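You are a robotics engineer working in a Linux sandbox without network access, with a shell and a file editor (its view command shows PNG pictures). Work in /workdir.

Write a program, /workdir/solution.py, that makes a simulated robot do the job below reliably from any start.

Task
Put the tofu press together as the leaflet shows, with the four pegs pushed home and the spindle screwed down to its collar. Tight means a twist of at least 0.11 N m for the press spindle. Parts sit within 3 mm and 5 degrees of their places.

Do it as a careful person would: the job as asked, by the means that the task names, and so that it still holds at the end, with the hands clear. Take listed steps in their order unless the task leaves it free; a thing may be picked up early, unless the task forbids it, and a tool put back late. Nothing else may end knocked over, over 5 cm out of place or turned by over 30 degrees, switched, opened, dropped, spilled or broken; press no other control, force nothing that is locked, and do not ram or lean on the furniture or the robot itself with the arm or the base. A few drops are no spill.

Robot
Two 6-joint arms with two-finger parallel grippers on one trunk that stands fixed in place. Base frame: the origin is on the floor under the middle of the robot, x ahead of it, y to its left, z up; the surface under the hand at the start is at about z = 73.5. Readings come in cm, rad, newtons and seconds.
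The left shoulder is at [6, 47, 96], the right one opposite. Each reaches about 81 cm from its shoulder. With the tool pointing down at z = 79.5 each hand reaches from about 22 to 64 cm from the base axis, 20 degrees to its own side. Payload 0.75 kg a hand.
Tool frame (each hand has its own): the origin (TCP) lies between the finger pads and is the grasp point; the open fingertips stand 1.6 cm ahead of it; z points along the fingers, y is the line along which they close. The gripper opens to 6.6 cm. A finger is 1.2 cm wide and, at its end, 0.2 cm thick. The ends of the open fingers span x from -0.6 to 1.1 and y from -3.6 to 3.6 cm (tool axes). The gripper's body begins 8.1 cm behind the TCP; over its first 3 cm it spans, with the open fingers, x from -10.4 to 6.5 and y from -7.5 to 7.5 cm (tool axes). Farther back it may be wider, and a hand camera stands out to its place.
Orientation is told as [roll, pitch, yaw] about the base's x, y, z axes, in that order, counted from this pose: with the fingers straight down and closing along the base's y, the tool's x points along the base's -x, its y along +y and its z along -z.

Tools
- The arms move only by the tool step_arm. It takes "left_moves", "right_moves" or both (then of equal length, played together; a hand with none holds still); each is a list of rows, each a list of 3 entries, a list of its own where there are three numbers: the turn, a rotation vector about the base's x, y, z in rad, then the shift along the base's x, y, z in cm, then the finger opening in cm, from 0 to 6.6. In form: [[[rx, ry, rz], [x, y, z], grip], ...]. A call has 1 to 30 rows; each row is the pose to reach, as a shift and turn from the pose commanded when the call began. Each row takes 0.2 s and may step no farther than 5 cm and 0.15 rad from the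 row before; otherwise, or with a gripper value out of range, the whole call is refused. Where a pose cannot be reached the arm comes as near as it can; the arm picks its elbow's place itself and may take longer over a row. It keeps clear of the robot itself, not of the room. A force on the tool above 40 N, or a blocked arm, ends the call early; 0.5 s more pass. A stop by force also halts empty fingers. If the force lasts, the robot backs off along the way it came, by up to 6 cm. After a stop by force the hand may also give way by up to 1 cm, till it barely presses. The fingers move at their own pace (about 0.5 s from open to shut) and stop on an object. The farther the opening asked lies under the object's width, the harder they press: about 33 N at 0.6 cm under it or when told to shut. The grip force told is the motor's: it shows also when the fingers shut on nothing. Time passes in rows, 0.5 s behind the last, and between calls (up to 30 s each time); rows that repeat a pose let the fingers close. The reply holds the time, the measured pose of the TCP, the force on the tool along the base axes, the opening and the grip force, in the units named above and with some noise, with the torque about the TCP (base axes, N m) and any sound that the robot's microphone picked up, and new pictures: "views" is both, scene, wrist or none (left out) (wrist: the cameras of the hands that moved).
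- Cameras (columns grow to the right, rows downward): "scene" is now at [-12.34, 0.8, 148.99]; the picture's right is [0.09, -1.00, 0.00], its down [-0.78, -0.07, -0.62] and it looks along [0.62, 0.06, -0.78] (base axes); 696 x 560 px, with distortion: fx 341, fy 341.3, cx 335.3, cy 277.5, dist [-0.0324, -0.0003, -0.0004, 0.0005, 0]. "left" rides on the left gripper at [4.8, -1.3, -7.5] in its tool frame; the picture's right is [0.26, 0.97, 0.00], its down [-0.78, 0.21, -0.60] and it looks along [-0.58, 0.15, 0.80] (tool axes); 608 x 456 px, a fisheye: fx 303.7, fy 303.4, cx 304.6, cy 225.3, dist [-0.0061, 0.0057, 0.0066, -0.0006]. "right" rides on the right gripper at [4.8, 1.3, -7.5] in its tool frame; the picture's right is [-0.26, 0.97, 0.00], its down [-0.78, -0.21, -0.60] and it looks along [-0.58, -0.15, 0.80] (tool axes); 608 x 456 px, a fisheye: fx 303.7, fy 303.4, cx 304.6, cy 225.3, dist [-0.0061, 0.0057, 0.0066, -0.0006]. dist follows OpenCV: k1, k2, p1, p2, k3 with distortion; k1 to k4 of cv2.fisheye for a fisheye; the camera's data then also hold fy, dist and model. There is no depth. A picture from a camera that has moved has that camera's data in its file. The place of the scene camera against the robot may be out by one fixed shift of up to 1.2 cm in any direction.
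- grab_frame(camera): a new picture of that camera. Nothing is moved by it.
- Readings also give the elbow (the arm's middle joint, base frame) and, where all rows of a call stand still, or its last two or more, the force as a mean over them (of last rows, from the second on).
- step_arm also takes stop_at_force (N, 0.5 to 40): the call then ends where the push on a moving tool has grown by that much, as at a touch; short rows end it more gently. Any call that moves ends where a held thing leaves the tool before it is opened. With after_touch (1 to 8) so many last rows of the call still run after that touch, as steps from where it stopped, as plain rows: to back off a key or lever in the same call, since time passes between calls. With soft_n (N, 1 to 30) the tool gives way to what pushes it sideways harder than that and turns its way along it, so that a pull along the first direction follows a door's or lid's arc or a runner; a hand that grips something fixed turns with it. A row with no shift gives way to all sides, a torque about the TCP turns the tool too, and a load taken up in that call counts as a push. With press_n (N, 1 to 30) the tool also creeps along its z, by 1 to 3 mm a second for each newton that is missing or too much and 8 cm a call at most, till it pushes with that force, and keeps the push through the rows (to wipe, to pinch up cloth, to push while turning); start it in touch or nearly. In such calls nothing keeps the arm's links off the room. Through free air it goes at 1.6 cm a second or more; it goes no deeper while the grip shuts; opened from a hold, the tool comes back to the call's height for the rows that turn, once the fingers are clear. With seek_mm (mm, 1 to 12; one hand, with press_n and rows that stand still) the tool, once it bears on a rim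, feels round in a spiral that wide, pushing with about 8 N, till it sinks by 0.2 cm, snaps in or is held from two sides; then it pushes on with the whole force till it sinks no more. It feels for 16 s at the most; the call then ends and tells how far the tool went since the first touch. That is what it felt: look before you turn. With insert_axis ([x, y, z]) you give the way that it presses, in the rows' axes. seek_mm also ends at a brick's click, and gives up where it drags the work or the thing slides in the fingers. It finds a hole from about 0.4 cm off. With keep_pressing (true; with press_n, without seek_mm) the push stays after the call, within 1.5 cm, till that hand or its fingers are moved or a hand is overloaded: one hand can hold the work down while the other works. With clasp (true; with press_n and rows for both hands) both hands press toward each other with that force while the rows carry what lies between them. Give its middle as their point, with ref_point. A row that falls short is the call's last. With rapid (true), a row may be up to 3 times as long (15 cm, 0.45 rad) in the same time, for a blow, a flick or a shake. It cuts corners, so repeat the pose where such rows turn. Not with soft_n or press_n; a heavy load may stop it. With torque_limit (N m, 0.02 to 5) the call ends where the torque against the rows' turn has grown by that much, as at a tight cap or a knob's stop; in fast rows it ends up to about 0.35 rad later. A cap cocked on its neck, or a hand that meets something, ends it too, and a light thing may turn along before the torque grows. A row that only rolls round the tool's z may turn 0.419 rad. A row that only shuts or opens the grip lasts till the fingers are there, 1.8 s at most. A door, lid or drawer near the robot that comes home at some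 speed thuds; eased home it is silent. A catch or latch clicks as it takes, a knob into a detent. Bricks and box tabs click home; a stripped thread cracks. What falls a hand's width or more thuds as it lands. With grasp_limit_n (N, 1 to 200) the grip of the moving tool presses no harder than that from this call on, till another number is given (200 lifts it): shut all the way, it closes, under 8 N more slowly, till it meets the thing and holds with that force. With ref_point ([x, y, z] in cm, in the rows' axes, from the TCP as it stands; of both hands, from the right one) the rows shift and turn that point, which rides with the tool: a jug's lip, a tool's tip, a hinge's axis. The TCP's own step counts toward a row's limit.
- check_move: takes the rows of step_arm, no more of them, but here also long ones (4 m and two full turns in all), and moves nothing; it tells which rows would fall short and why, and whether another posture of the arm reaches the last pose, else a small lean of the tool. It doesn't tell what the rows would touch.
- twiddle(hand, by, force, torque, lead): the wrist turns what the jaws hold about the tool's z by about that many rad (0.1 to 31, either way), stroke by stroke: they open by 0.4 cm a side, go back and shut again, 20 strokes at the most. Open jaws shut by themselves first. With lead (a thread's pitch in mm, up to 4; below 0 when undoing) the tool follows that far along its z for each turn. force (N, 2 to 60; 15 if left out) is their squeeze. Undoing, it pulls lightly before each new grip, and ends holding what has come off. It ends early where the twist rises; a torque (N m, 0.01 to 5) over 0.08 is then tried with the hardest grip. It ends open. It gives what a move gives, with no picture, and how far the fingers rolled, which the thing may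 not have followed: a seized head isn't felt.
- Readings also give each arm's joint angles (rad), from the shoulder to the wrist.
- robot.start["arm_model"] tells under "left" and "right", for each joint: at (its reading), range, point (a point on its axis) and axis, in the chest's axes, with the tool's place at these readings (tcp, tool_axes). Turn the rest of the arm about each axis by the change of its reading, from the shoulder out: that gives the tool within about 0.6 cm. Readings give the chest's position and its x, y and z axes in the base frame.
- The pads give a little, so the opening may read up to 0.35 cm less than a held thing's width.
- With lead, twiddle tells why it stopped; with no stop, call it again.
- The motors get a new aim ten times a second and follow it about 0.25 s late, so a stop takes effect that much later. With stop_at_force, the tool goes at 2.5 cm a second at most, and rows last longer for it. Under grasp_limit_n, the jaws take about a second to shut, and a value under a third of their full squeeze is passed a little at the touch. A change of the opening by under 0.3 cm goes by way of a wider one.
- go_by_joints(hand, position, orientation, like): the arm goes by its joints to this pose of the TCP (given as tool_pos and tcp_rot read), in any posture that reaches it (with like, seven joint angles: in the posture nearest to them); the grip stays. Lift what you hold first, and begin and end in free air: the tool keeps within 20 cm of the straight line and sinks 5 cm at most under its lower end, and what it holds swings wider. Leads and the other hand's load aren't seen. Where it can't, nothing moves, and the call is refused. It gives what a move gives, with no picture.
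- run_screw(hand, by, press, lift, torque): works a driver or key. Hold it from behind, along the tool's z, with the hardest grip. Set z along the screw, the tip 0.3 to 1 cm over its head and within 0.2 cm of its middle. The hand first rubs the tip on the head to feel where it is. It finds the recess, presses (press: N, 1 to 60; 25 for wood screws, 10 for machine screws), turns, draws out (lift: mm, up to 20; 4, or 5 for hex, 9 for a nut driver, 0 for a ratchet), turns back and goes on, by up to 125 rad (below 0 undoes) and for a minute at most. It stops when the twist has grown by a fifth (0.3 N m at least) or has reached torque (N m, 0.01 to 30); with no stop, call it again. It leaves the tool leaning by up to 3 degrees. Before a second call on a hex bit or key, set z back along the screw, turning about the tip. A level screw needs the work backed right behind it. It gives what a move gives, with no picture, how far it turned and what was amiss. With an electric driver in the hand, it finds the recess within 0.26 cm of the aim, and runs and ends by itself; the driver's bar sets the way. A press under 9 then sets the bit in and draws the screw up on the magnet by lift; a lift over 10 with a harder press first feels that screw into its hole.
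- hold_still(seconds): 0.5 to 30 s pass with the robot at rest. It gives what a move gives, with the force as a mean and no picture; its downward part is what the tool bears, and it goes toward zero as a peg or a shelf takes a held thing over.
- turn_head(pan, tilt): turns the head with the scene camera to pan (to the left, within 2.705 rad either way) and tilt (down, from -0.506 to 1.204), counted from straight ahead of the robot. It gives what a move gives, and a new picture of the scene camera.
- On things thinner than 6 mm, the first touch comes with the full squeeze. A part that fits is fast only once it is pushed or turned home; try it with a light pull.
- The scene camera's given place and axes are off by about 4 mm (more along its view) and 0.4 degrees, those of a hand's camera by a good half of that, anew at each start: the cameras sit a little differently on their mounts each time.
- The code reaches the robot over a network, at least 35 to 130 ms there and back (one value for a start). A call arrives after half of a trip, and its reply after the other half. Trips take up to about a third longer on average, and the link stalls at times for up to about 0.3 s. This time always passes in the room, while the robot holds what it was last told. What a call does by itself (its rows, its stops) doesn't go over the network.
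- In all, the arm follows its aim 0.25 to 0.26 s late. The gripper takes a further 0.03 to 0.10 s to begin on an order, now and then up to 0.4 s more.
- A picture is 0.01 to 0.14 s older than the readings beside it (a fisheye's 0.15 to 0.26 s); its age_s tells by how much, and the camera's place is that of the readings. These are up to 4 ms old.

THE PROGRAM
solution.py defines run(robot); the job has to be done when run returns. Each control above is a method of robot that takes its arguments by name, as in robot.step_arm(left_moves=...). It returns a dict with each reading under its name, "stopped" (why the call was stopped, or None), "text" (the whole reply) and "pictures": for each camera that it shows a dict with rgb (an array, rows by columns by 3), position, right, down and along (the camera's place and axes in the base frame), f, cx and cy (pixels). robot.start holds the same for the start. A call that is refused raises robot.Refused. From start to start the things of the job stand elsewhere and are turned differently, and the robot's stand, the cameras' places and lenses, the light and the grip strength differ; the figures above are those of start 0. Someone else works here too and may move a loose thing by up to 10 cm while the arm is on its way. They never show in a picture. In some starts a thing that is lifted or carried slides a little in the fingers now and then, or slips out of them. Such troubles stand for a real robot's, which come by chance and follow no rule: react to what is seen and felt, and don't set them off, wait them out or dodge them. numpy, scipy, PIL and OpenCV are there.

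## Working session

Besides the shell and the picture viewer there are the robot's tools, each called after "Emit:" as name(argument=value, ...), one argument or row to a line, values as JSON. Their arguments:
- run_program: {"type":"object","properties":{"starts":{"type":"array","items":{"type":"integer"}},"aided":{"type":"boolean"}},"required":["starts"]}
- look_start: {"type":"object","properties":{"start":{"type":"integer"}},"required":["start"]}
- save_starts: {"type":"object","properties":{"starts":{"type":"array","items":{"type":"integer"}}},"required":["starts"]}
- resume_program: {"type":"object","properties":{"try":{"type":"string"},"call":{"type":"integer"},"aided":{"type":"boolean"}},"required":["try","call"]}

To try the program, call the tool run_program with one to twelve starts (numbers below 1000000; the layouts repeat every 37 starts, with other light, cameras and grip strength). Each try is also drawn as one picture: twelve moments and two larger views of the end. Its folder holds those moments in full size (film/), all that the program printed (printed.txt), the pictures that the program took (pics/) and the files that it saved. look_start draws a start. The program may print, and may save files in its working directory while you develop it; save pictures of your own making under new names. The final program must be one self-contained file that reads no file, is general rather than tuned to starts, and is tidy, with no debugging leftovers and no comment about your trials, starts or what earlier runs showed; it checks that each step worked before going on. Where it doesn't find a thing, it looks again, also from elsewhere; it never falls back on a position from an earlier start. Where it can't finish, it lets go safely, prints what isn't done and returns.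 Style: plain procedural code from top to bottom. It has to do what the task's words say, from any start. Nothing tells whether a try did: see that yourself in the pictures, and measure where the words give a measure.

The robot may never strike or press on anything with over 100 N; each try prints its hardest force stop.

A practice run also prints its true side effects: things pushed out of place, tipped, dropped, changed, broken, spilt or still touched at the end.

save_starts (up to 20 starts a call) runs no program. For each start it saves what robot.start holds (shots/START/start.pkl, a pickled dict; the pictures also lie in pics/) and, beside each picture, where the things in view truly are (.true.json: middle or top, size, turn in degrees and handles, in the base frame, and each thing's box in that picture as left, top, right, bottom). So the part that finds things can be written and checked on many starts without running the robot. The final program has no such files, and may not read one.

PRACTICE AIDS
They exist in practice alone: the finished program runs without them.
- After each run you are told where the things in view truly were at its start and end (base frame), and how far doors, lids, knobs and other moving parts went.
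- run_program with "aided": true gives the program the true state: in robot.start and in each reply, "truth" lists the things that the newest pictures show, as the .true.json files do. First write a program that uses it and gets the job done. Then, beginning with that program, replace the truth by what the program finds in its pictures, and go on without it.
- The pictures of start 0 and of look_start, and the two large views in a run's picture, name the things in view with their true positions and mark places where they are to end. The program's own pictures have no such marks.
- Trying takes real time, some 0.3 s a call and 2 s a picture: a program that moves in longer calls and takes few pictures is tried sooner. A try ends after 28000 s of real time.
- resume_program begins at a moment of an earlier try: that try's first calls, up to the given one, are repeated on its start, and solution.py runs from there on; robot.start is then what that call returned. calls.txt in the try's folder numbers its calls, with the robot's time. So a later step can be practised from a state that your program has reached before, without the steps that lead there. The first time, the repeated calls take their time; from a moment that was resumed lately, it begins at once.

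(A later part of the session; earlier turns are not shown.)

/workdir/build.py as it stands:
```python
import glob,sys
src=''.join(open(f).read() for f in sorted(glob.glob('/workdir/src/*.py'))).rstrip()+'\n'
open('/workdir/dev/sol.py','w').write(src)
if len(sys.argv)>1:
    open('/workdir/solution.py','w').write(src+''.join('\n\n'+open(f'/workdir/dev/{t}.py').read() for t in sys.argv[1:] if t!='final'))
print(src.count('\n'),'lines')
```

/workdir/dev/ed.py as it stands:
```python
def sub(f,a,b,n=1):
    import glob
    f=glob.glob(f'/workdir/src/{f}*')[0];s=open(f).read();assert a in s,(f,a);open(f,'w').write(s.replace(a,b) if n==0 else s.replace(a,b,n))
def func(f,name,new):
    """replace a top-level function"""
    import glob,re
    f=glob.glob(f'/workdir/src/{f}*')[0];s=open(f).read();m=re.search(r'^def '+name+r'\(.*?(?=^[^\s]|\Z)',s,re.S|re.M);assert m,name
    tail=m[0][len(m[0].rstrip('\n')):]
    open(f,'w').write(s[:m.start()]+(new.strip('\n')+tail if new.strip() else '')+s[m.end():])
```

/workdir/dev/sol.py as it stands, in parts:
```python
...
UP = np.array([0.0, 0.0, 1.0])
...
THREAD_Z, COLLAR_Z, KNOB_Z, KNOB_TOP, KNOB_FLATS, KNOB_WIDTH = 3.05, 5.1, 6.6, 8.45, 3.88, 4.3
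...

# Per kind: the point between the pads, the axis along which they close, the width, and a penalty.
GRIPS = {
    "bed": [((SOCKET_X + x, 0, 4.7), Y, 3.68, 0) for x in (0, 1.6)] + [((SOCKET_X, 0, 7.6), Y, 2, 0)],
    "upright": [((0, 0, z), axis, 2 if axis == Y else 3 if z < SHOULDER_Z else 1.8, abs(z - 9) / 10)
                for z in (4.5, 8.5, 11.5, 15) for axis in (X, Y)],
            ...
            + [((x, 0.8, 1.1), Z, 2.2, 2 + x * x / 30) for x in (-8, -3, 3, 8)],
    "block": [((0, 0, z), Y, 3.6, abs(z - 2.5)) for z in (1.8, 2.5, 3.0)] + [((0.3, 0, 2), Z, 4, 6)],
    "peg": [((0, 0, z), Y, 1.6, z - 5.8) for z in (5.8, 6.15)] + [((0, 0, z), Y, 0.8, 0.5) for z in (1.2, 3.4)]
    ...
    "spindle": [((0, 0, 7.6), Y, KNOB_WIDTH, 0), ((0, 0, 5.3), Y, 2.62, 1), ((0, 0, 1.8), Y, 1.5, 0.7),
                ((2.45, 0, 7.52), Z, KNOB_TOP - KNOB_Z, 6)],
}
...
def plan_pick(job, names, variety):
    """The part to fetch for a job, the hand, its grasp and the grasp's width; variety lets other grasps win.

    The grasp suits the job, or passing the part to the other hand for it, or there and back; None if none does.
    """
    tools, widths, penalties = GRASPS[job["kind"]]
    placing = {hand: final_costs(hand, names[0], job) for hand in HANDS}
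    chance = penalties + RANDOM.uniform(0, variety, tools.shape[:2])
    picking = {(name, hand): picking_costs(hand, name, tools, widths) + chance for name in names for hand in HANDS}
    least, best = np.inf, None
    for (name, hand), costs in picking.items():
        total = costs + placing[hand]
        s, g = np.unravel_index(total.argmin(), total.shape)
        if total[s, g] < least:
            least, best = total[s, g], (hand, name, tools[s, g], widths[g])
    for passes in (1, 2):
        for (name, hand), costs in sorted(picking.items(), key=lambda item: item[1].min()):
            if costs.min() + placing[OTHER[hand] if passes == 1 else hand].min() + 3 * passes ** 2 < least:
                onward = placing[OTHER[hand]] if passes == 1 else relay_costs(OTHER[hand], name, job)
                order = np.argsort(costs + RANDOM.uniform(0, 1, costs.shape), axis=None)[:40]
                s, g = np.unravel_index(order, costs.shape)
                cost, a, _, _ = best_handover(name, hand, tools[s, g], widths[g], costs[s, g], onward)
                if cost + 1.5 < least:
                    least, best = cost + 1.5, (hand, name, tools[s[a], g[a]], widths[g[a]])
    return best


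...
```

```bash
cd /workdir/dev; cat > e48.py <<'EOF'
from ed import *
sub('50','''# Per kind: the point between the pads, the axis along which they close, the width, and a penalty.
''','''# Per kind: the point between the pads, the axis along which they close, the width, and a penalty.
# A makeshift grip serves only to set a part aside.
MAKESHIFT = np.inf
''')
sub('50','((0.3, 0, 2), Z, 4, 6)','((0.3, 0, 2), Z, 4, MAKESHIFT)')
sub('50','KNOB_TOP - KNOB_Z, 6)','KNOB_TOP - KNOB_Z, MAKESHIFT)')
sub('50','''    least, best = np.inf, None
    for axis in (UP, -UP,''','''    penalties, least, best = np.minimum(penalties, 6), np.inf, None
    for axis in (UP, -UP,''')
EOF
python e48.py; cd ..; python build.py; cd dev; nproc; (K=spindle timeout 500 python mc.py 11 16 33 42 > /tmp/mc1.txt 2>&1 &) ; (K=block timeout 500 python mc.py 59 3 5 7 > /tmp/mc2.txt 2>&1 &); timeout 500 python stub.py 3 11 > /tmp/stub.txt 2>&1; sleep 5; cat /tmp/mc1.txt /tmp/mc2.txt /tmp/stub.txt
```

```text
2475 lines
2
11 L4 spindle [70. -9. 77.] up [0.  1.  0.2] OK cpu15 t65 R45[down spindle [ 42. -39.]]R40>39 []
16 L19 spindle [ 70. -14.  77.] up [0.  1.  0.2] OK cpu13 t60 R41[down spindle [ 52. -20.]]R29>49 []
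33 L32 spindle [ 47. -14.  77.] up [0.  1.  0.2] OK cpu24 t61 R41[down spindle [ 39. -27.]]R39>40 []
42 L3 spindle [64.  5. 77.] up [0.  1.  0.2] OK cpu26 t93 [slide bed r [-2. -2.] 0.2]L50R88>40 ['the spindle is out of reach']
59 L29 block [64. -6. 77.] up [0. 0. 1.] OK cpu52 t58 [slide bed l [-2.  4.] -0.1]R49>49 ['the block is out of reach']
3 L30 block [ 42. -39.  77.] up [0. 0. 1.] OK cpu8 t37 R29>29 []
5 L24 block [ 45. -30.  77.] up [0. 0. 1.] OK cpu7 t34 R30>29 []
7 L34 block [ 52. -19.  77.] up [0.  0.6 0.8] OK cpu5 t33 R12>29 []
3 cpu91 t754 p274  upr:L29>29 upr:R29>29 peg:R0L59>35 peg:R0L55>33 sla:R39L46>39 sla:R39>39 lon:L19>19 lon:L9>9 sho:L39>39 sho:L40>40 lid:L9>9 blo:R39>39 bea:L9>9 peg:R0L59>24 peg:R0L49>69 spi:(!1.0 e0.70)R59>59 turn:l20/120 poke:l28r28l5l5
11 cpu64 t740 p268  upr:R80>79 upr:R30>30 peg:R17L38>30 peg:R0L89>31 sla:R39>39!1.1 sla:R29>29 lon:L30>30 lon:L9>9 sho:L40>39 sho:L40>40 lid:L19>19 blo:R29>29 bea:L19>19 peg:R0L48>59 peg:R0L59>35 spi:R40>39 turn:l30/60 poke:l28r28l5r5
rss MB 180.432
```

```bash
cd /workdir; python build.py final; python -m pyflakes solution.py 2>&1 | head; python -c "import ast;ast.parse(open('solution.py').read())"; awk 'length>130' solution.py | wc -l; grep -n -i "truth\|open(\|debug\|start [0-9]\|trial" solution.py | head; tail -12 solution.py; cp solution.py old/solution_021.py; rm -rf old/src_021; cp -r src old/src_021
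```

```text
2475 lines
python3.13: No module named pyflakes
0
845:    before, trials = remember(), []
849:        trials.append((share * seen / (seen + 4) - 0.02 * bool(trials), LOCAL[name]))
851:    quality, LOCAL[name] = max(trials, key=lambda trial: trial[0])
            tight = carry_on(robot, tighten, dict(JOBS["spindle"], stop_height=stop_height))
            carry_on(robot, secure_pegs, dict(label="securing the pegs"))
    return tight


def run(robot):
    begin_estimate(robot.start)
    begin_arms()
    tight = carry_on(robot, find_all, dict(label="finding the parts", tries=0)) and assemble(robot)
    carry_on(robot, withdraw, dict(label="withdrawing"))
    left = [label for label in JOBS if not is_in_place(label)] + ([] if tight else ["screwing the spindle down"])
    print("Not done: " + ", ".join(left) if left else "The press is put together.")
```

Emit:
run_program(
  starts=[1010,1011,1012,1013,1014,1015,1016,1017,1018,1019,1020,1021],
)

```text
start 1010: the program ran to its end; ended at 1559 s after 1157 calls; force stops 0; side effects: none; picture: runs/021_start1010/film.png
truly, at the start (base frame, cm): press bed middle [47.6, 3.0, 77.5], turned -90.0 degrees; long mould side middle [45.6, 44.0, 78.0], turned 0.0 degrees; short mould side middle [45.6, 35.0, 78.0], turned 0.0 degrees; drain slat middle [44.7, -18.0, 75.5], turned -90.0 degrees; press upright middle [62.0, -2.5, 83.5], turned 179.0 degrees; long mould side middle [45.6, 39.5, 78.0], turned 0.0 degrees; short mould side middle [45.6, 30.5, 78.0], turned 0.0 degrees; drain slat middle [51.8, -27.7, 75.5], turned -155.0 degrees; press upright middle [60.7, -28.4, 83.5], turned -173.0 degrees; locking peg middle [34.4, -17.1, 76.4], turned -90.0 degrees; locking peg middle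 [34.4, -22.1, 76.4], turned -90.0 degrees; locking peg middle [34.4, -27.1, 76.4], turned -90.0 degrees; locking peg middle [34.4, -32.1, 76.4], turned -90.0 degrees; press lid middle [31.9, -5.3, 77.3], turned -77.0 degrees; round pressure block middle [53.8, -39.2, 76.7], turned -58.0 degrees; press beam middle [45.6, 23.5, 75.8], turned 0.0 degrees
truly, at the end (base frame, cm): press bed middle [47.7, 2.9, 77.5], turned -90.0 degrees; long mould side middle [52.8, 2.9, 79.7], turned 90.0 degrees; short mould side middle [47.7, 9.4, 79.7], turned -179.0 degrees; press upright middle [47.6, 14.4, 85.5], turned -90.0 degrees; long mould side middle [42.7, 2.8, 79.7], turned -90.0 degrees; short mould side middle [47.7, -3.7, 79.7], turned -179.0 degrees; press upright middle [47.9, -8.6, 85.5], turned 90.0 degrees; locking peg middle [47.1, -8.6, 78.7], turned 88.0 degrees; locking peg middle [47.1, -8.6, 92.4], turned 74.0 degrees; locking peg middle [46.9, 14.4, 92.4], turned 93.0 degrees; locking peg middle [46.9, 14.4, 78.7], turned 82.0 degrees; press lid middle [47.6, 2.9, 80.9], turned -90.0 degrees; round pressure block middle [47.7, 2.9, 84.5], turned 115.0 degrees; press beam middle [47.7, 2.9, 90.8], turned 90.0 degrees; press spindle middle [47.7, 2.9, 91.0], turned -44.0 degrees
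The press is put together.

start 1011: the program ran to its end; ended at 1894 s after 1306 calls; force stops 0; side effects: none; picture: runs/021_start1011/film.png
truly, at the start (base frame, cm): press bed middle [48.0, 2.5, 77.5], turned -90.0 degrees; long mould side middle [46.0, 43.5, 78.0], turned 0.0 degrees; short mould side middle [46.0, 34.5, 78.0], turned 0.0 degrees; drain slat middle [62.8, -10.2, 75.5], turned -106.0 degrees; press upright middle [59.5, -38.2, 83.5], turned 142.0 degrees; long mould side middle [46.0, 39.0, 78.0], turned 0.0 degrees; short mould side middle [46.0, 30.0, 78.0], turned 0.0 degrees; drain slat middle [45.0, -26.5, 75.5], turned -90.0 degrees; press upright middle [62.2, -22.6, 83.5], turned 41.0 degrees; locking peg middle [34.7, -17.5, 76.4], turned -90.0 degrees; locking peg middle [34.7, -22.5, 76.4], turned -90.0 degrees; locking peg middle [34.7, -27.5, 76.4], turned -90.0 degrees; locking peg middle [34.7, -32.5, 76.4], turned -90.0 degrees; press lid middle [33.8, 2.5, 77.3], turned -90.0 degrees; round pressure block middle [47.9, -38.2, 76.7], turned 16.0 degrees; press beam middle [46.0, 23.0, 75.8], turned 0.0 degrees
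truly, at the end (base frame, cm): press bed middle [48.0, 2.5, 77.5], turned -90.0 degrees; long mould side middle [53.1, 2.4, 79.7], turned 90.0 degrees; short mould side middle [48.1, 8.9, 79.7], turned -180.0 degrees; press upright middle [48.0, 14.0, 85.5], turned -90.0 degrees; long mould side middle [43.0, 2.4, 79.7], turned -90.0 degrees; short mould side middle [48.1, -4.2, 79.7], turned 0.0 degrees; press upright middle [48.1, -9.0, 85.5], turned 90.0 degrees; locking peg middle [47.3, -9.1, 78.7], turned -81.0 degrees; locking peg middle [47.4, -9.0, 92.4], turned 104.0 degrees; locking peg middle [47.3, 14.0, 92.4], turned 85.0 degrees; locking peg middle [47.3, 14.0, 78.7], turned -79.0 degrees; press lid middle [48.0, 2.5, 80.9], turned -90.0 degrees; round pressure block middle [48.0, 2.5, 84.5], turned 141.0 degrees; press beam middle [48.0, 2.5, 90.8], turned 90.0 degrees; press spindle middle [48.0, 2.5, 91.0], turned -76.0 degrees
spindle: the spindle has slipped out of the right hand
The press is put together.

start 1012: the program ran to its end; ended at 1754 s after 1266 calls; force stops 0; side effects: none; picture: runs/021_start1012/film.png
truly, at the start (base frame, cm): press bed middle [48.0, 2.5, 77.5], turned -90.0 degrees; long mould side middle [46.0, 43.5, 78.0], turned 0.0 degrees; short mould side middle [46.0, 34.5, 78.0], turned 0.0 degrees; drain slat middle [50.9, -32.6, 75.5], turned 88.0 degrees; press upright middle [61.8, 3.4, 83.5], turned -108.0 degrees; long mould side middle [46.0, 39.0, 78.0], turned 0.0 degrees; short mould side middle [46.0, 30.0, 78.0], turned 0.0 degrees; drain slat middle [65.7, -21.5, 75.5], turned -15.0 degrees; press upright middle [66.2, -37.6, 83.5], turned 24.0 degrees; locking peg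 middle [34.7, -17.5, 76.4], turned -90.0 degrees; locking peg middle [34.7, -22.5, 76.4], turned -90.0 degrees; locking peg middle [34.7, -27.5, 76.4], turned -90.0 degrees; locking peg middle [34.7, -32.5, 76.4], turned -90.0 degrees; press lid middle [33.9, 4.7, 77.3], turned -86.0 degrees; round pressure block middle [49.5, -39.5, 76.7], turned -148.0 degrees; press beam middle [46.0, 23.0, 75.8], turned 0.0 degrees
truly, at the end (base frame, cm): press bed middle [48.2, 2.4, 77.5], turned -90.0 degrees; long mould side middle [53.3, 2.3, 79.7], turned 90.0 degrees; short mould side middle [48.3, 8.9, 79.7], turned -180.0 degrees; press upright middle [48.3, 13.9, 85.5], turned -90.0 degrees; long mould side middle [43.2, 2.4, 79.7], turned -90.0 degrees; short mould side middle [48.3, -4.2, 79.7], turned 0.0 degrees; press upright middle [48.1, -9.1, 85.5], turned 90.0 degrees; locking peg middle [47.6, 13.9, 78.7], turned 82.0 degrees; locking peg middle [47.5, -9.1, 78.6], turned 90.0 degrees; locking peg middle [47.6, 13.9, 92.4], turned 73.0 degrees; locking peg middle [47.4, -9.0, 92.4], turned 73.0 degrees; press lid middle [48.2, 2.4, 80.9], turned -90.0 degrees; round pressure block middle [48.2, 2.4, 84.5], turned 6.0 degrees; press beam middle [48.2, 2.4, 90.8], turned 89.0 degrees; press spindle middle [48.2, 2.4, 91.0], turned 9.0 degrees
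left slat: it has slid too far in the fingers
block: the block has moved
The press is put together.

start 1013: the program ran to its end; ended at 1604 s after 1148 calls; force stops 0; side effects: none; picture: runs/021_start1013/film.png
truly, at the start (base frame, cm): press bed middle [48.0, 12.5, 77.5], turned -90.0 degrees; long mould side middle [46.0, 53.5, 78.0], turned 0.0 degrees; short mould side middle [46.0, 44.5, 78.0], turned 0.0 degrees; drain slat middle [60.7, 10.5, 75.5], turned 6.0 degrees; press upright middle [53.3, -10.6, 83.5], turned -149.0 degrees; long mould side middle [46.0, 49.0, 78.0], turned 0.0 degrees; short mould side middle [46.0, 40.0, 78.0], turned 0.0 degrees; drain slat middle [51.3, -19.2, 75.5], turned -39.0 degrees; press upright middle [66.2, -20.6, 83.5], turned -3.0 degrees; locking peg middle [34.7, -7.5, 76.4], turned -90.0 degrees; locking peg middle [34.7, -12.5, 76.4], turned -90.0 degrees; locking peg middle [34.7, -17.5, 76.4], turned -90.0 degrees; locking peg middle [34.7, -22.5, 76.4], turned -90.0 degrees; press lid middle [33.8, 12.5, 77.3], turned -90.0 degrees; round pressure block middle [37.3, -27.0, 76.7], turned 180.0 degrees; press beam middle [46.0, 33.0, 75.8], turned 0.0 degrees
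truly, at the end (base frame, cm): press bed middle [48.1, 12.5, 77.5], turned -90.0 degrees; long mould side middle [43.0, 12.4, 79.7], turned -89.0 degrees; short mould side middle [48.0, 19.0, 79.7], turned -179.0 degrees; press upright middle [48.0, 24.0, 85.5], turned -90.0 degrees; long mould side middle [53.1, 12.5, 79.7], turned -89.0 degrees; short mould side middle [48.2, 5.9, 79.7], turned -179.0 degrees; press upright middle [48.1, 0.9, 85.5], turned 90.0 degrees; locking peg middle [47.3, 0.9, 78.7], turned 82.0 degrees; locking peg middle [47.4, 1.0, 92.4], turned 91.0 degrees; locking peg middle [47.4, 23.9, 92.4], turned 75.0 degrees; locking peg middle [47.3, 23.9, 78.7], turned 92.0 degrees; press lid middle [48.2, 12.4, 80.9], turned -89.0 degrees; round pressure block middle [48.1, 12.5, 84.5], turned -46.0 degrees; press beam middle [48.1, 12.5, 90.8], turned -90.0 degrees; press spindle middle [48.1, 12.5, 91.0], turned 167.0 degrees; red tea towel middle [40.9, -48.8, 76.1], its own corners [[36.4, -52.8, 74.9], [41.6, -58.3, 74.2], [48.1, -49.2, 74.2], [43.4, -37.7, 74.2]], 15% lying open
The press is put together.

start 1014: the program ran to its end; ended at 1637 s after 1167 calls; force stops 0; side effects: none; picture: runs/021_start1014/film.png
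truly, at the start (base frame, cm): press bed middle [48.0, 2.5, 77.5], turned -90.0 degrees; long mould side middle [46.0, 43.5, 78.0], turned 0.0 degrees; short mould side middle [46.0, 34.5, 78.0], turned 0.0 degrees; drain slat middle [66.7, -26.5, 75.5], turned 73.0 degrees; press upright middle [61.7, -3.2, 83.5], turned -70.0 degrees; long mould side middle [46.0, 39.0, 78.0], turned 0.0 degrees; short mould side middle [46.0, 30.0, 78.0], turned 0.0 degrees; drain slat middle [45.0, -16.6, 75.5], turned 109.0 degrees; press upright middle [49.8, -28.0, 83.5], turned 50.0 degrees; locking peg middle [34.7, -17.5, 76.4], turned -90.0 degrees; locking peg middle [34.7, -22.5, 76.4], turned -90.0 degrees; locking peg middle [34.7, -27.5, 76.4], turned -90.0 degrees; locking peg middle [34.7, -32.5, 76.4], turned -90.0 degrees; press lid middle [33.8, 2.5, 77.3], turned -90.0 degrees; round pressure block middle [61.8, -14.4, 76.7], turned 17.0 degrees; press beam middle [42.3, 23.5, 75.8], turned -12.0 degrees
truly, at the end (base frame, cm): press bed middle [48.0, 2.5, 77.5], turned -90.0 degrees; long mould side middle [53.1, 2.4, 79.7], turned 90.0 degrees; short mould side middle [48.1, 8.9, 79.7], turned 180.0 degrees; press upright middle [48.0, 14.0, 85.5], turned -90.0 degrees; long mould side middle [43.0, 2.5, 79.7], turned -90.0 degrees; short mould side middle [48.0, -4.2, 79.7], turned 0.0 degrees; press upright middle [48.0, -9.0, 85.5], turned 90.0 degrees; locking peg middle [47.4, 14.0, 78.7], turned 97.0 degrees; locking peg middle [47.3, -9.0, 78.7], turned 91.0 degrees; locking peg middle [47.3, -9.0, 92.4], turned 94.0 degrees; locking peg middle [47.3, 14.0, 92.4], turned 89.0 degrees; press lid middle [48.1, 2.6, 80.9], turned -90.0 degrees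; round pressure block middle [48.0, 2.6, 84.5], turned 67.0 degrees; press beam middle [48.0, 2.5, 90.8], turned -90.0 degrees; press spindle middle [48.0, 2.5, 91.0], turned 56.0 degrees
The press is put together.

start 1015: the program ran to its end; ended at 1658 s after 1250 calls; force stops 0; side effects: none; picture: runs/021_start1015/film.png
truly, at the start (base frame, cm): press bed middle [48.0, 2.5, 77.5], turned -90.0 degrees; long mould side middle [46.0, 43.5, 78.0], turned 0.0 degrees; short mould side middle [46.0, 34.5, 78.0], turned 0.0 degrees; drain slat middle [61.6, -5.5, 75.5], turned -8.0 degrees; press upright middle [37.0, -6.5, 83.5], turned -50.0 degrees; long mould side middle [46.0, 39.0, 78.0], turned 0.0 degrees; short mould side middle [46.0, 30.0, 78.0], turned 0.0 degrees; drain slat middle [45.0, -26.5, 75.5], turned -90.0 degrees; press upright middle [66.0, -33.7, 83.5], turned 126.0 degrees; locking peg middle [34.7, -17.5, 76.4], turned -90.0 degrees; locking peg middle [34.7, -22.5, 76.4], turned -90.0 degrees; locking peg middle [34.7, -27.5, 76.4], turned -90.0 degrees; locking peg middle [34.7, -32.5, 76.4], turned -90.0 degrees; press lid middle [33.8, 2.5, 77.3], turned -90.0 degrees; round pressure block middle [65.2, -39.2, 76.7], turned 105.0 degrees; press beam middle [46.0, 23.0, 75.8], turned 0.0 degrees
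truly, at the end (base frame, cm): press bed middle [48.0, 2.5, 77.5], turned -90.0 degrees; long mould side middle [53.1, 2.5, 79.7], turned 90.0 degrees; short mould side middle [48.0, 9.1, 79.7], turned -180.0 degrees; press upright middle [48.0, 14.0, 85.5], turned -90.0 degrees; long mould side middle [43.0, 2.5, 79.7], turned -90.0 degrees; short mould side middle [48.1, -4.1, 79.7], turned 0.0 degrees; press upright middle [48.0, -9.0, 85.5], turned 90.0 degrees; locking peg middle [47.3, 14.0, 78.7], turned 81.0 degrees; locking peg middle [47.4, 14.0, 92.4], turned 89.0 degrees; locking peg middle [47.3, -9.0, 78.7], turned 81.0 degrees; locking peg middle [47.4, -9.0, 92.4], turned 91.0 degrees; press lid middle [48.1, 2.5, 80.9], turned -90.0 degrees; round pressure block middle [48.1, 2.5, 84.5], turned -151.0 degrees; press beam middle [48.1, 2.5, 90.8], turned 90.0 degrees; press spindle middle [48.1, 2.5, 91.0], turned 62.0 degrees
The press is put together.

start 1016: the program ran to its end; ended at 1907 s after 1347 calls; force stops 0; side effects: none; picture: runs/021_start1016/film.png
truly, at the start (base frame, cm): press bed middle [48.0, 2.5, 77.5], turned -90.0 degrees; long mould side middle [46.0, 43.5, 78.0], turned 0.0 degrees; short mould side middle [46.0, 34.5, 78.0], turned 0.0 degrees; drain slat middle [64.1, -23.3, 75.5], turned 170.0 degrees; press upright middle [63.5, -5.3, 83.5], turned 36.0 degrees; long mould side middle [46.0, 39.0, 78.0], turned 0.0 degrees; short mould side middle [46.0, 30.0, 78.0], turned 0.0 degrees; drain slat middle [46.2, -22.3, 75.5], turned 23.0 degrees; press upright middle [59.9, -30.7, 83.5], turned 52.0 degrees; locking peg middle [34.7, -17.5, 76.4], turned -90.0 degrees; locking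 peg middle [34.7, -22.5, 76.4], turned -90.0 degrees; locking peg middle [34.7, -27.5, 76.4], turned -90.0 degrees; locking peg middle [34.7, -32.5, 76.4], turned -90.0 degrees; press lid middle [33.8, 2.5, 77.3], turned -90.0 degrees; round pressure block middle [55.9, -39.0, 76.7], turned -17.0 degrees; press beam middle [46.0, 23.0, 75.8], turned 0.0 degrees
truly, at the end (base frame, cm): press bed middle [48.1, 2.5, 77.5], turned -90.0 degrees; long mould side middle [53.2, 2.4, 79.7], turned 90.0 degrees; short mould side middle [48.1, 8.9, 79.7], turned 180.0 degrees; press upright middle [48.0, -9.0, 85.5], turned 90.0 degrees; long mould side middle [43.1, 2.4, 79.7], turned -90.0 degrees; short mould side middle [48.2, -4.2, 79.7], turned 0.0 degrees; press upright middle [48.1, 14.0, 85.5], turned 90.0 degrees; locking peg middle [47.4, 14.0, 78.7], turned 88.0 degrees; locking peg middle [47.4, -9.0, 78.7], turned 89.0 degrees; locking peg middle [47.4, 14.0, 92.4], turned 88.0 degrees; locking peg middle [47.4, -9.1, 92.4], turned 89.0 degrees; press lid middle [48.1, 2.4, 80.9], turned 90.0 degrees; round pressure block middle [48.1, 2.5, 84.5], turned 150.0 degrees; press beam middle [48.1, 2.5, 90.8], turned 90.0 degrees; press spindle middle [48.1, 2.5, 91.0], turned 27.0 degrees
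right slat: the slat has moved
far long side: the long side has slipped out of the left hand
lid: the lid has slipped out of the left hand
lid: it has slid too far in the fingers
The press is put together.

start 1017: the program ran to its end; ended at 1687 s after 1218 calls; force stops 0; side effects: none; picture: runs/021_start1017/film.png
truly, at the start (base frame, cm): press bed middle [53.0, 7.5, 77.5], turned -90.0 degrees; long mould side middle [51.0, 48.5, 78.0], turned 0.0 degrees; short mould side middle [51.0, 39.5, 78.0], turned 0.0 degrees; drain slat middle [39.4, -2.8, 75.5], turned 98.0 degrees; press upright middle [41.4, -35.6, 83.5], turned -162.0 degrees; long mould side middle [51.0, 44.0, 78.0], turned 0.0 degrees; short mould side middle [51.0, 35.0, 78.0], turned 0.0 degrees; drain slat middle [70.1, -18.5, 75.5], turned -74.0 degrees; press upright middle [67.4, -11.7, 83.5], turned 12.0 degrees; locking peg middle [39.7, -12.5, 76.4], turned -90.0 degrees; locking peg middle [39.7, -17.5, 76.4], turned -90.0 degrees; locking peg middle [39.7, -22.5, 76.4], turned -90.0 degrees; locking peg middle [39.7, -27.5, 76.4], turned -90.0 degrees; press lid middle [38.8, 7.5, 77.3], turned -90.0 degrees; round pressure block middle [54.0, -31.6, 76.7], turned -26.0 degrees; press beam middle [36.5, 32.6, 75.8], turned 80.0 degrees
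truly, at the end (base frame, cm): press bed middle [52.5, 8.2, 77.5], turned -89.0 degrees; long mould side middle [57.5, 8.2, 79.7], turned 90.0 degrees; short mould side middle [52.5, 1.6, 79.7], turned -180.0 degrees; press upright middle [52.3, 19.7, 85.5], turned 91.0 degrees; long mould side middle [47.4, 8.2, 79.7], turned -90.0 degrees; short mould side middle [52.4, 14.8, 79.7], turned 0.0 degrees; press upright middle [52.6, -3.3, 85.5], turned 91.0 degrees; locking peg middle [51.7, 19.7, 78.6], turned 89.0 degrees; locking peg middle [51.8, -3.3, 78.7], turned 90.0 degrees; locking peg middle [51.9, -3.3, 92.4], turned 89.0 degrees; locking peg middle [51.7, 19.6, 92.4], turned 92.0 degrees; press lid middle [52.5, 8.2, 80.9], turned -90.0 degrees; round pressure block middle [52.5, 8.2, 84.5], turned 31.0 degrees; press beam middle [52.4, 8.2, 90.8], turned -89.0 degrees; press spindle middle [52.4, 8.2, 91.0], turned -116.0 degrees
The press is put together.

start 1018: the program ran to its end; ended at 1943 s after 1340 calls; force stops 0; side effects: none; picture: runs/021_start1018/film.png
truly, at the start (base frame, cm): press bed middle [53.0, 2.5, 77.5], turned -90.0 degrees; long mould side middle [51.0, 43.5, 78.0], turned 0.0 degrees; short mould side middle [51.0, 34.5, 78.0], turned 0.0 degrees; drain slat middle [52.8, -31.8, 75.5], turned 39.0 degrees; press upright middle [52.9, -24.3, 83.5], turned -26.0 degrees; long mould side middle [51.0, 39.0, 78.0], turned 0.0 degrees; short mould side middle [51.0, 30.0, 78.0], turned 0.0 degrees; drain slat middle [38.3, -8.6, 75.5], turned 113.0 degrees; press upright middle [48.6, -15.3, 83.5], turned -100.0 degrees; locking peg middle [39.7, -17.5, 76.4], turned -90.0 degrees; locking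 peg middle [39.7, -22.5, 76.4], turned -90.0 degrees; locking peg middle [39.7, -27.5, 76.4], turned -90.0 degrees; locking peg middle [39.7, -32.5, 76.4], turned -90.0 degrees; press lid middle [38.2, 6.3, 77.3], turned 81.0 degrees; round pressure block middle [65.0, -7.6, 76.7], turned 13.0 degrees; press beam middle [51.0, 23.0, 75.8], turned 0.0 degrees
truly, at the end (base frame, cm): press bed middle [50.7, 2.9, 77.5], turned -82.0 degrees; long mould side middle [55.7, 3.6, 79.7], turned 98.0 degrees; short mould side middle [51.6, -3.6, 79.7], turned -172.0 degrees; press upright middle [49.1, 14.2, 85.5], turned 98.0 degrees; long mould side middle [45.7, 2.1, 79.7], turned -82.0 degrees; short mould side middle [49.8, 9.3, 79.7], turned 8.0 degrees; press upright middle [52.3, -8.5, 85.5], turned -82.0 degrees; locking peg middle [48.5, 14.2, 78.6], turned 98.0 degrees; locking peg middle [51.7, -8.6, 92.4], turned 83.0 degrees; locking peg middle [51.6, -8.6, 78.7], turned 98.0 degrees; locking peg middle [48.5, 14.1, 92.4], turned 83.0 degrees; press lid middle [50.9, 2.9, 80.9], turned 98.0 degrees; round pressure block middle [50.9, 2.9, 84.5], turned -43.0 degrees; press beam middle [50.7, 2.9, 90.8], turned -82.0 degrees; press spindle middle [50.7, 2.9, 91.0], turned -146.0 degrees
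making room: the bed is out of reach
The press is put together.

start 1019: the program ran to its end; ended at 1567 s after 1176 calls; force stops 0; side effects: none; picture: runs/021_start1019/film.png
truly, at the start (base frame, cm): press bed middle [48.0, 2.5, 77.5], turned -90.0 degrees; long mould side middle [46.0, 43.5, 78.0], turned 0.0 degrees; short mould side middle [46.0, 34.5, 78.0], turned 0.0 degrees; drain slat middle [46.1, -18.0, 75.5], turned 115.0 degrees; press upright middle [53.4, -21.1, 83.5], turned 85.0 degrees; long mould side middle [46.0, 39.0, 78.0], turned 0.0 degrees; short mould side middle [46.0, 30.0, 78.0], turned 0.0 degrees; drain slat middle [49.0, -29.4, 75.5], turned -105.0 degrees; press upright middle [34.3, -39.4, 83.5], turned 117.0 degrees; locking peg middle [34.7, -17.5, 76.4], turned -90.0 degrees; locking peg middle [34.7, -22.5, 76.4], turned -90.0 degrees; locking peg middle [34.7, -27.5, 76.4], turned -90.0 degrees; locking peg middle [34.7, -32.5, 76.4], turned -90.0 degrees; press lid middle [33.8, 2.5, 77.3], turned -90.0 degrees; round pressure block middle [66.8, -37.1, 76.7], turned -56.0 degrees; press beam middle [46.9, 22.3, 75.8], turned 178.0 degrees
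truly, at the end (base frame, cm): press bed middle [48.1, 2.5, 77.5], turned -90.0 degrees; long mould side middle [53.1, 2.4, 79.7], turned 90.0 degrees; short mould side middle [48.1, 9.0, 79.7], turned -180.0 degrees; press upright middle [48.0, -9.0, 85.5], turned 90.0 degrees; long mould side middle [43.0, 2.4, 79.7], turned -90.0 degrees; short mould side middle [48.1, -4.1, 79.7], turned 0.0 degrees; press upright middle [48.0, 14.0, 85.5], turned -90.0 degrees; locking peg middle [47.3, 14.0, 78.7], turned 83.0 degrees; locking peg middle [47.3, -9.0, 78.7], turned 92.0 degrees; locking peg middle [47.4, 13.9, 92.4], turned 87.0 degrees; locking peg middle [47.4, -9.0, 92.4], turned 74.0 degrees; press lid middle [48.2, 2.6, 80.9], turned -90.0 degrees; round pressure block middle [48.1, 2.6, 84.5], turned 26.0 degrees; press beam middle [48.0, 2.5, 90.8], turned -90.0 degrees; press spindle middle [48.0, 2.5, 91.0], turned -166.0 degrees
The press is put together.

start 1020: the program ran to its end; ended at 1742 s after 1249 calls; force stops 0; side effects: none; picture: runs/021_start1020/film.png
truly, at the start (base frame, cm): press bed middle [53.4, 5.7, 77.5], turned 89.0 degrees; long mould side middle [46.0, 43.5, 78.0], turned 0.0 degrees; short mould side middle [46.0, 34.5, 78.0], turned 0.0 degrees; drain slat middle [59.4, -13.4, 75.5], turned 106.0 degrees; press upright middle [42.3, -36.8, 83.5], turned 91.0 degrees; long mould side middle [46.0, 39.0, 78.0], turned 0.0 degrees; short mould side middle [46.0, 30.0, 78.0], turned 0.0 degrees; drain slat middle [45.0, -26.5, 75.5], turned -90.0 degrees; press upright middle [65.1, -39.7, 83.5], turned 102.0 degrees; locking peg middle [34.7, -17.5, 76.4], turned -90.0 degrees; locking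 peg middle [34.7, -22.5, 76.4], turned -90.0 degrees; locking peg middle [34.7, -27.5, 76.4], turned -90.0 degrees; locking peg middle [34.7, -32.5, 76.4], turned -90.0 degrees; press lid middle [46.2, -15.7, 77.3], turned 10.0 degrees; round pressure block middle [52.1, -28.7, 76.7], turned -85.0 degrees; press beam middle [30.5, 27.5, 75.8], turned -89.0 degrees
truly, at the end (base frame, cm): press bed middle [51.0, 6.3, 77.5], turned 92.0 degrees; long mould side middle [46.0, 6.2, 79.7], turned -88.0 degrees; short mould side middle [50.9, 12.9, 79.7], turned -179.0 degrees; press upright middle [51.3, -5.2, 85.5], turned 92.0 degrees; long mould side middle [56.1, 6.4, 79.7], turned 92.0 degrees; short mould side middle [51.2, -0.2, 79.7], turned -179.0 degrees; press upright middle [50.7, 17.8, 85.5], turned -88.0 degrees; locking peg middle [50.6, -5.2, 78.7], turned 92.0 degrees; locking peg middle [50.6, -5.2, 92.4], turned 76.0 degrees; locking peg middle [50.0, 17.7, 92.4], turned 95.0 degrees; locking peg middle [49.9, 17.8, 78.7], turned 85.0 degrees; press lid middle [51.1, 6.3, 80.9], turned 91.0 degrees; round pressure block middle [51.0, 6.3, 84.5], turned -29.0 degrees; press beam middle [51.0, 6.3, 90.8], turned -88.0 degrees; press spindle middle [51.0, 6.3, 91.0], turned -179.0 degrees
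The press is put together.

start 1021: the program ran to its end; ended at 1584 s after 1205 calls; force stops 0; side effects: none; picture: runs/021_start1021/film.png
truly, at the start (base frame, cm): press bed middle [48.0, 2.5, 77.5], turned -90.0 degrees; long mould side middle [46.0, 43.5, 78.0], turned 0.0 degrees; short mould side middle [46.0, 34.5, 78.0], turned 0.0 degrees; drain slat middle [45.0, -18.5, 75.5], turned -90.0 degrees; press upright middle [62.1, -34.7, 83.5], turned 90.0 degrees; long mould side middle [46.0, 39.0, 78.0], turned 0.0 degrees; short mould side middle [46.0, 30.0, 78.0], turned 0.0 degrees; drain slat middle [47.6, -28.4, 75.5], turned -161.0 degrees; press upright middle [62.3, -11.7, 83.5], turned -41.0 degrees; locking peg middle [34.7, -17.5, 76.4], turned -90.0 degrees; locking peg middle [34.7, -22.5, 76.4], turned -90.0 degrees; locking peg middle [34.7, -27.5, 76.4], turned -90.0 degrees; locking peg middle [34.7, -32.5, 76.4], turned -90.0 degrees; press lid middle [33.8, 2.5, 77.3], turned -90.0 degrees; round pressure block middle [35.3, -40.9, 76.7], turned 115.0 degrees; press beam middle [46.0, 23.0, 75.8], turned 0.0 degrees
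truly, at the end (base frame, cm): press bed middle [48.1, 2.5, 77.5], turned -90.0 degrees; long mould side middle [53.1, 2.4, 79.7], turned 90.0 degrees; short mould side middle [48.1, 9.0, 79.7], turned -180.0 degrees; press upright middle [48.0, 14.0, 85.5], turned 90.0 degrees; long mould side middle [43.0, 2.4, 79.7], turned -90.0 degrees; short mould side middle [48.1, -4.2, 79.7], turned 0.0 degrees; press upright middle [48.0, -9.0, 85.5], turned -90.0 degrees; locking peg middle [47.4, -9.0, 78.7], turned 93.0 degrees; locking peg middle [47.3, 14.0, 78.7], turned 88.0 degrees; locking peg middle [47.4, 14.0, 92.4], turned 78.0 degrees; locking peg middle [47.4, -9.0, 92.4], turned 75.0 degrees; press lid middle [48.1, 2.4, 80.9], turned -90.0 degrees; round pressure block middle [48.1, 2.5, 84.5], turned -63.0 degrees; press beam middle [48.0, 2.5, 90.8], turned 90.0 degrees; press spindle middle [48.0, 2.5, 91.0], turned -93.0 degrees
The press is put together.
```

```bash
cd /workdir; ls runs/021_start1016 | head; ls runs/021_start1016/pics | wc -l; ls runs/021_start1016/pics | head -5; tail -150 runs/021_start1016/calls.txt | cut -c1-220 | head -60; cat dev/mo.py
```

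```text
calls.txt
film
film.png
pics
printed.txt
solution.py
852
000_left.json
000_left.png
000_right.json
000_right.png
000_scene.json
1198 1632.6 s step_arm
1199 1633.8 s step_arm
1200 1637.8 s step_arm
1201 1638.6 s step_arm
1202 1638.7 s grab_frame
1203 1641.6 s step_arm
1204 1642.3 s step_arm
1205 1642.4 s grab_frame
1206 1649.9 s step_arm
1207 1650.7 s step_arm
1208 1650.8 s grab_frame
1209 1652.1 s step_arm
1210 1653.1 s step_arm
1211 1653.8 s step_arm
1212 1653.9 s grab_frame
1213 1656.2 s step_arm
1214 1657.6 s step_arm
1215 1658.9 s step_arm
1216 1660.7 s step_arm
1217 1661.9 s step_arm
1218 1667.3 s step_arm
1219 1668.1 s step_arm
1220 1668.1 s grab_frame
1221 1675.9 s step_arm
1222 1679.3 s step_arm
1223 1680.1 s step_arm
1224 1680.2 s grab_frame
1225 1682.9 s step_arm
1226 1683.7 s step_arm
1227 1683.8 s grab_frame
1228 1690.7 s step_arm
1229 1691.5 s step_arm
1230 1691.6 s grab_frame
1231 1692.9 s step_arm
1232 1693.9 s step_arm
1233 1694.6 s step_arm
1234 1694.7 s grab_frame
1235 1696.6 s step_arm
1236 1697.7 s step_arm
1237 1698.9 s step_arm
1238 1700.5 s step_arm
1239 1701.7 s step_arm
1240 1708.3 s step_arm
1241 1709.1 s step_arm
1242 1709.2 s grab_frame
1243 1711.6 s step_arm
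1244 1712.3 s step_arm
1245 1712.4 s grab_frame
1246 1717.5 s step_arm
1247 1718.2 s step_arm
1248 1718.3 s grab_frame
1249 1720.9 s step_arm
1250 1721.7 s step_arm
1251 1721.7 s grab_frame
1252 1729.0 s step_arm
1253 1729.8 s step_arm
1254 1732.6 s step_arm
1255 1733.5 s step_arm
1256 1733.6 s grab_frame
1257 1735.1 s step_arm
import sys,glob,cv2,numpy as np,os
run=glob.glob('/workdir/runs/'+sys.argv[1])[0]; a,b=int(sys.argv[2]),int(sys.argv[3]); W=int(os.environ.get('S',400))
fs=sorted([(int(os.path.basename(f).split('_')[0]),f) for f in glob.glob(run+'/pics/*.png')]); ims=[]
for n,f in fs:
    if a<=n<=b:
        im=cv2.resize(cv2.imread(f),(W,W*3//4),interpolation=cv2.INTER_AREA); cv2.putText(im,os.path.basename(f)[:-4],(4,16),0,0.55,(0,255,255),2); ims.append(im)
C=1600//W
while len(ims)%C: ims.append(ims[0]*0)
cv2.imwrite('/workdir/dev/a.png',np.vstack([np.hstack(ims[i:i+C]) for i in range(0,len(ims),C)]))
```

View /workdir/runs/021_start1016/film.png

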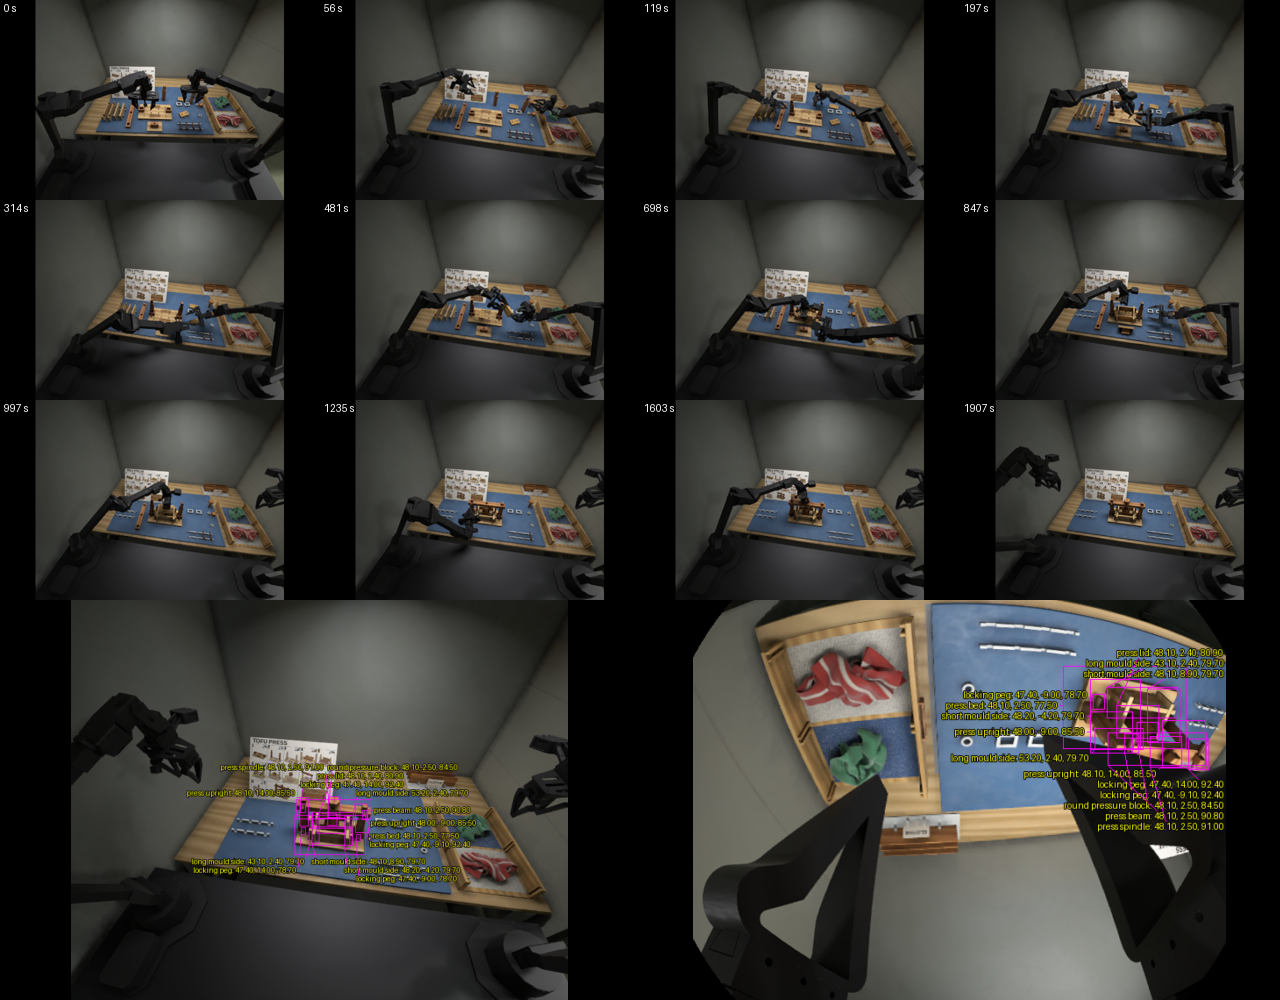

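```bash
cd /workdir; cat runs/021_start1016/pics/1202_*.json | head -c 600; echo; ls runs/021_start1016/pics | sort -n | tail -4; grep -h -i "torque\|twist" runs/020_start1002/printed.txt | tail -8 | cut -c1-400; for r in runs/018_start*; do echo $r $(grep -c -i "torque\|twist" $r/printed.txt); done
```

```text
1402_right.json
1402_right.png
1405_left.json
1405_left.png
runs/018_start226 0
runs/018_start231 0
runs/018_start237 0
runs/018_start239 0
runs/018_start251 0
runs/018_start252 0
runs/018_start253 0
runs/018_start254 0
runs/018_start255 0
runs/018_start256 0
runs/018_start257 0
runs/018_start263 0cat: 'runs/021_start1016/pics/1202_*.json': No such file or directory
```

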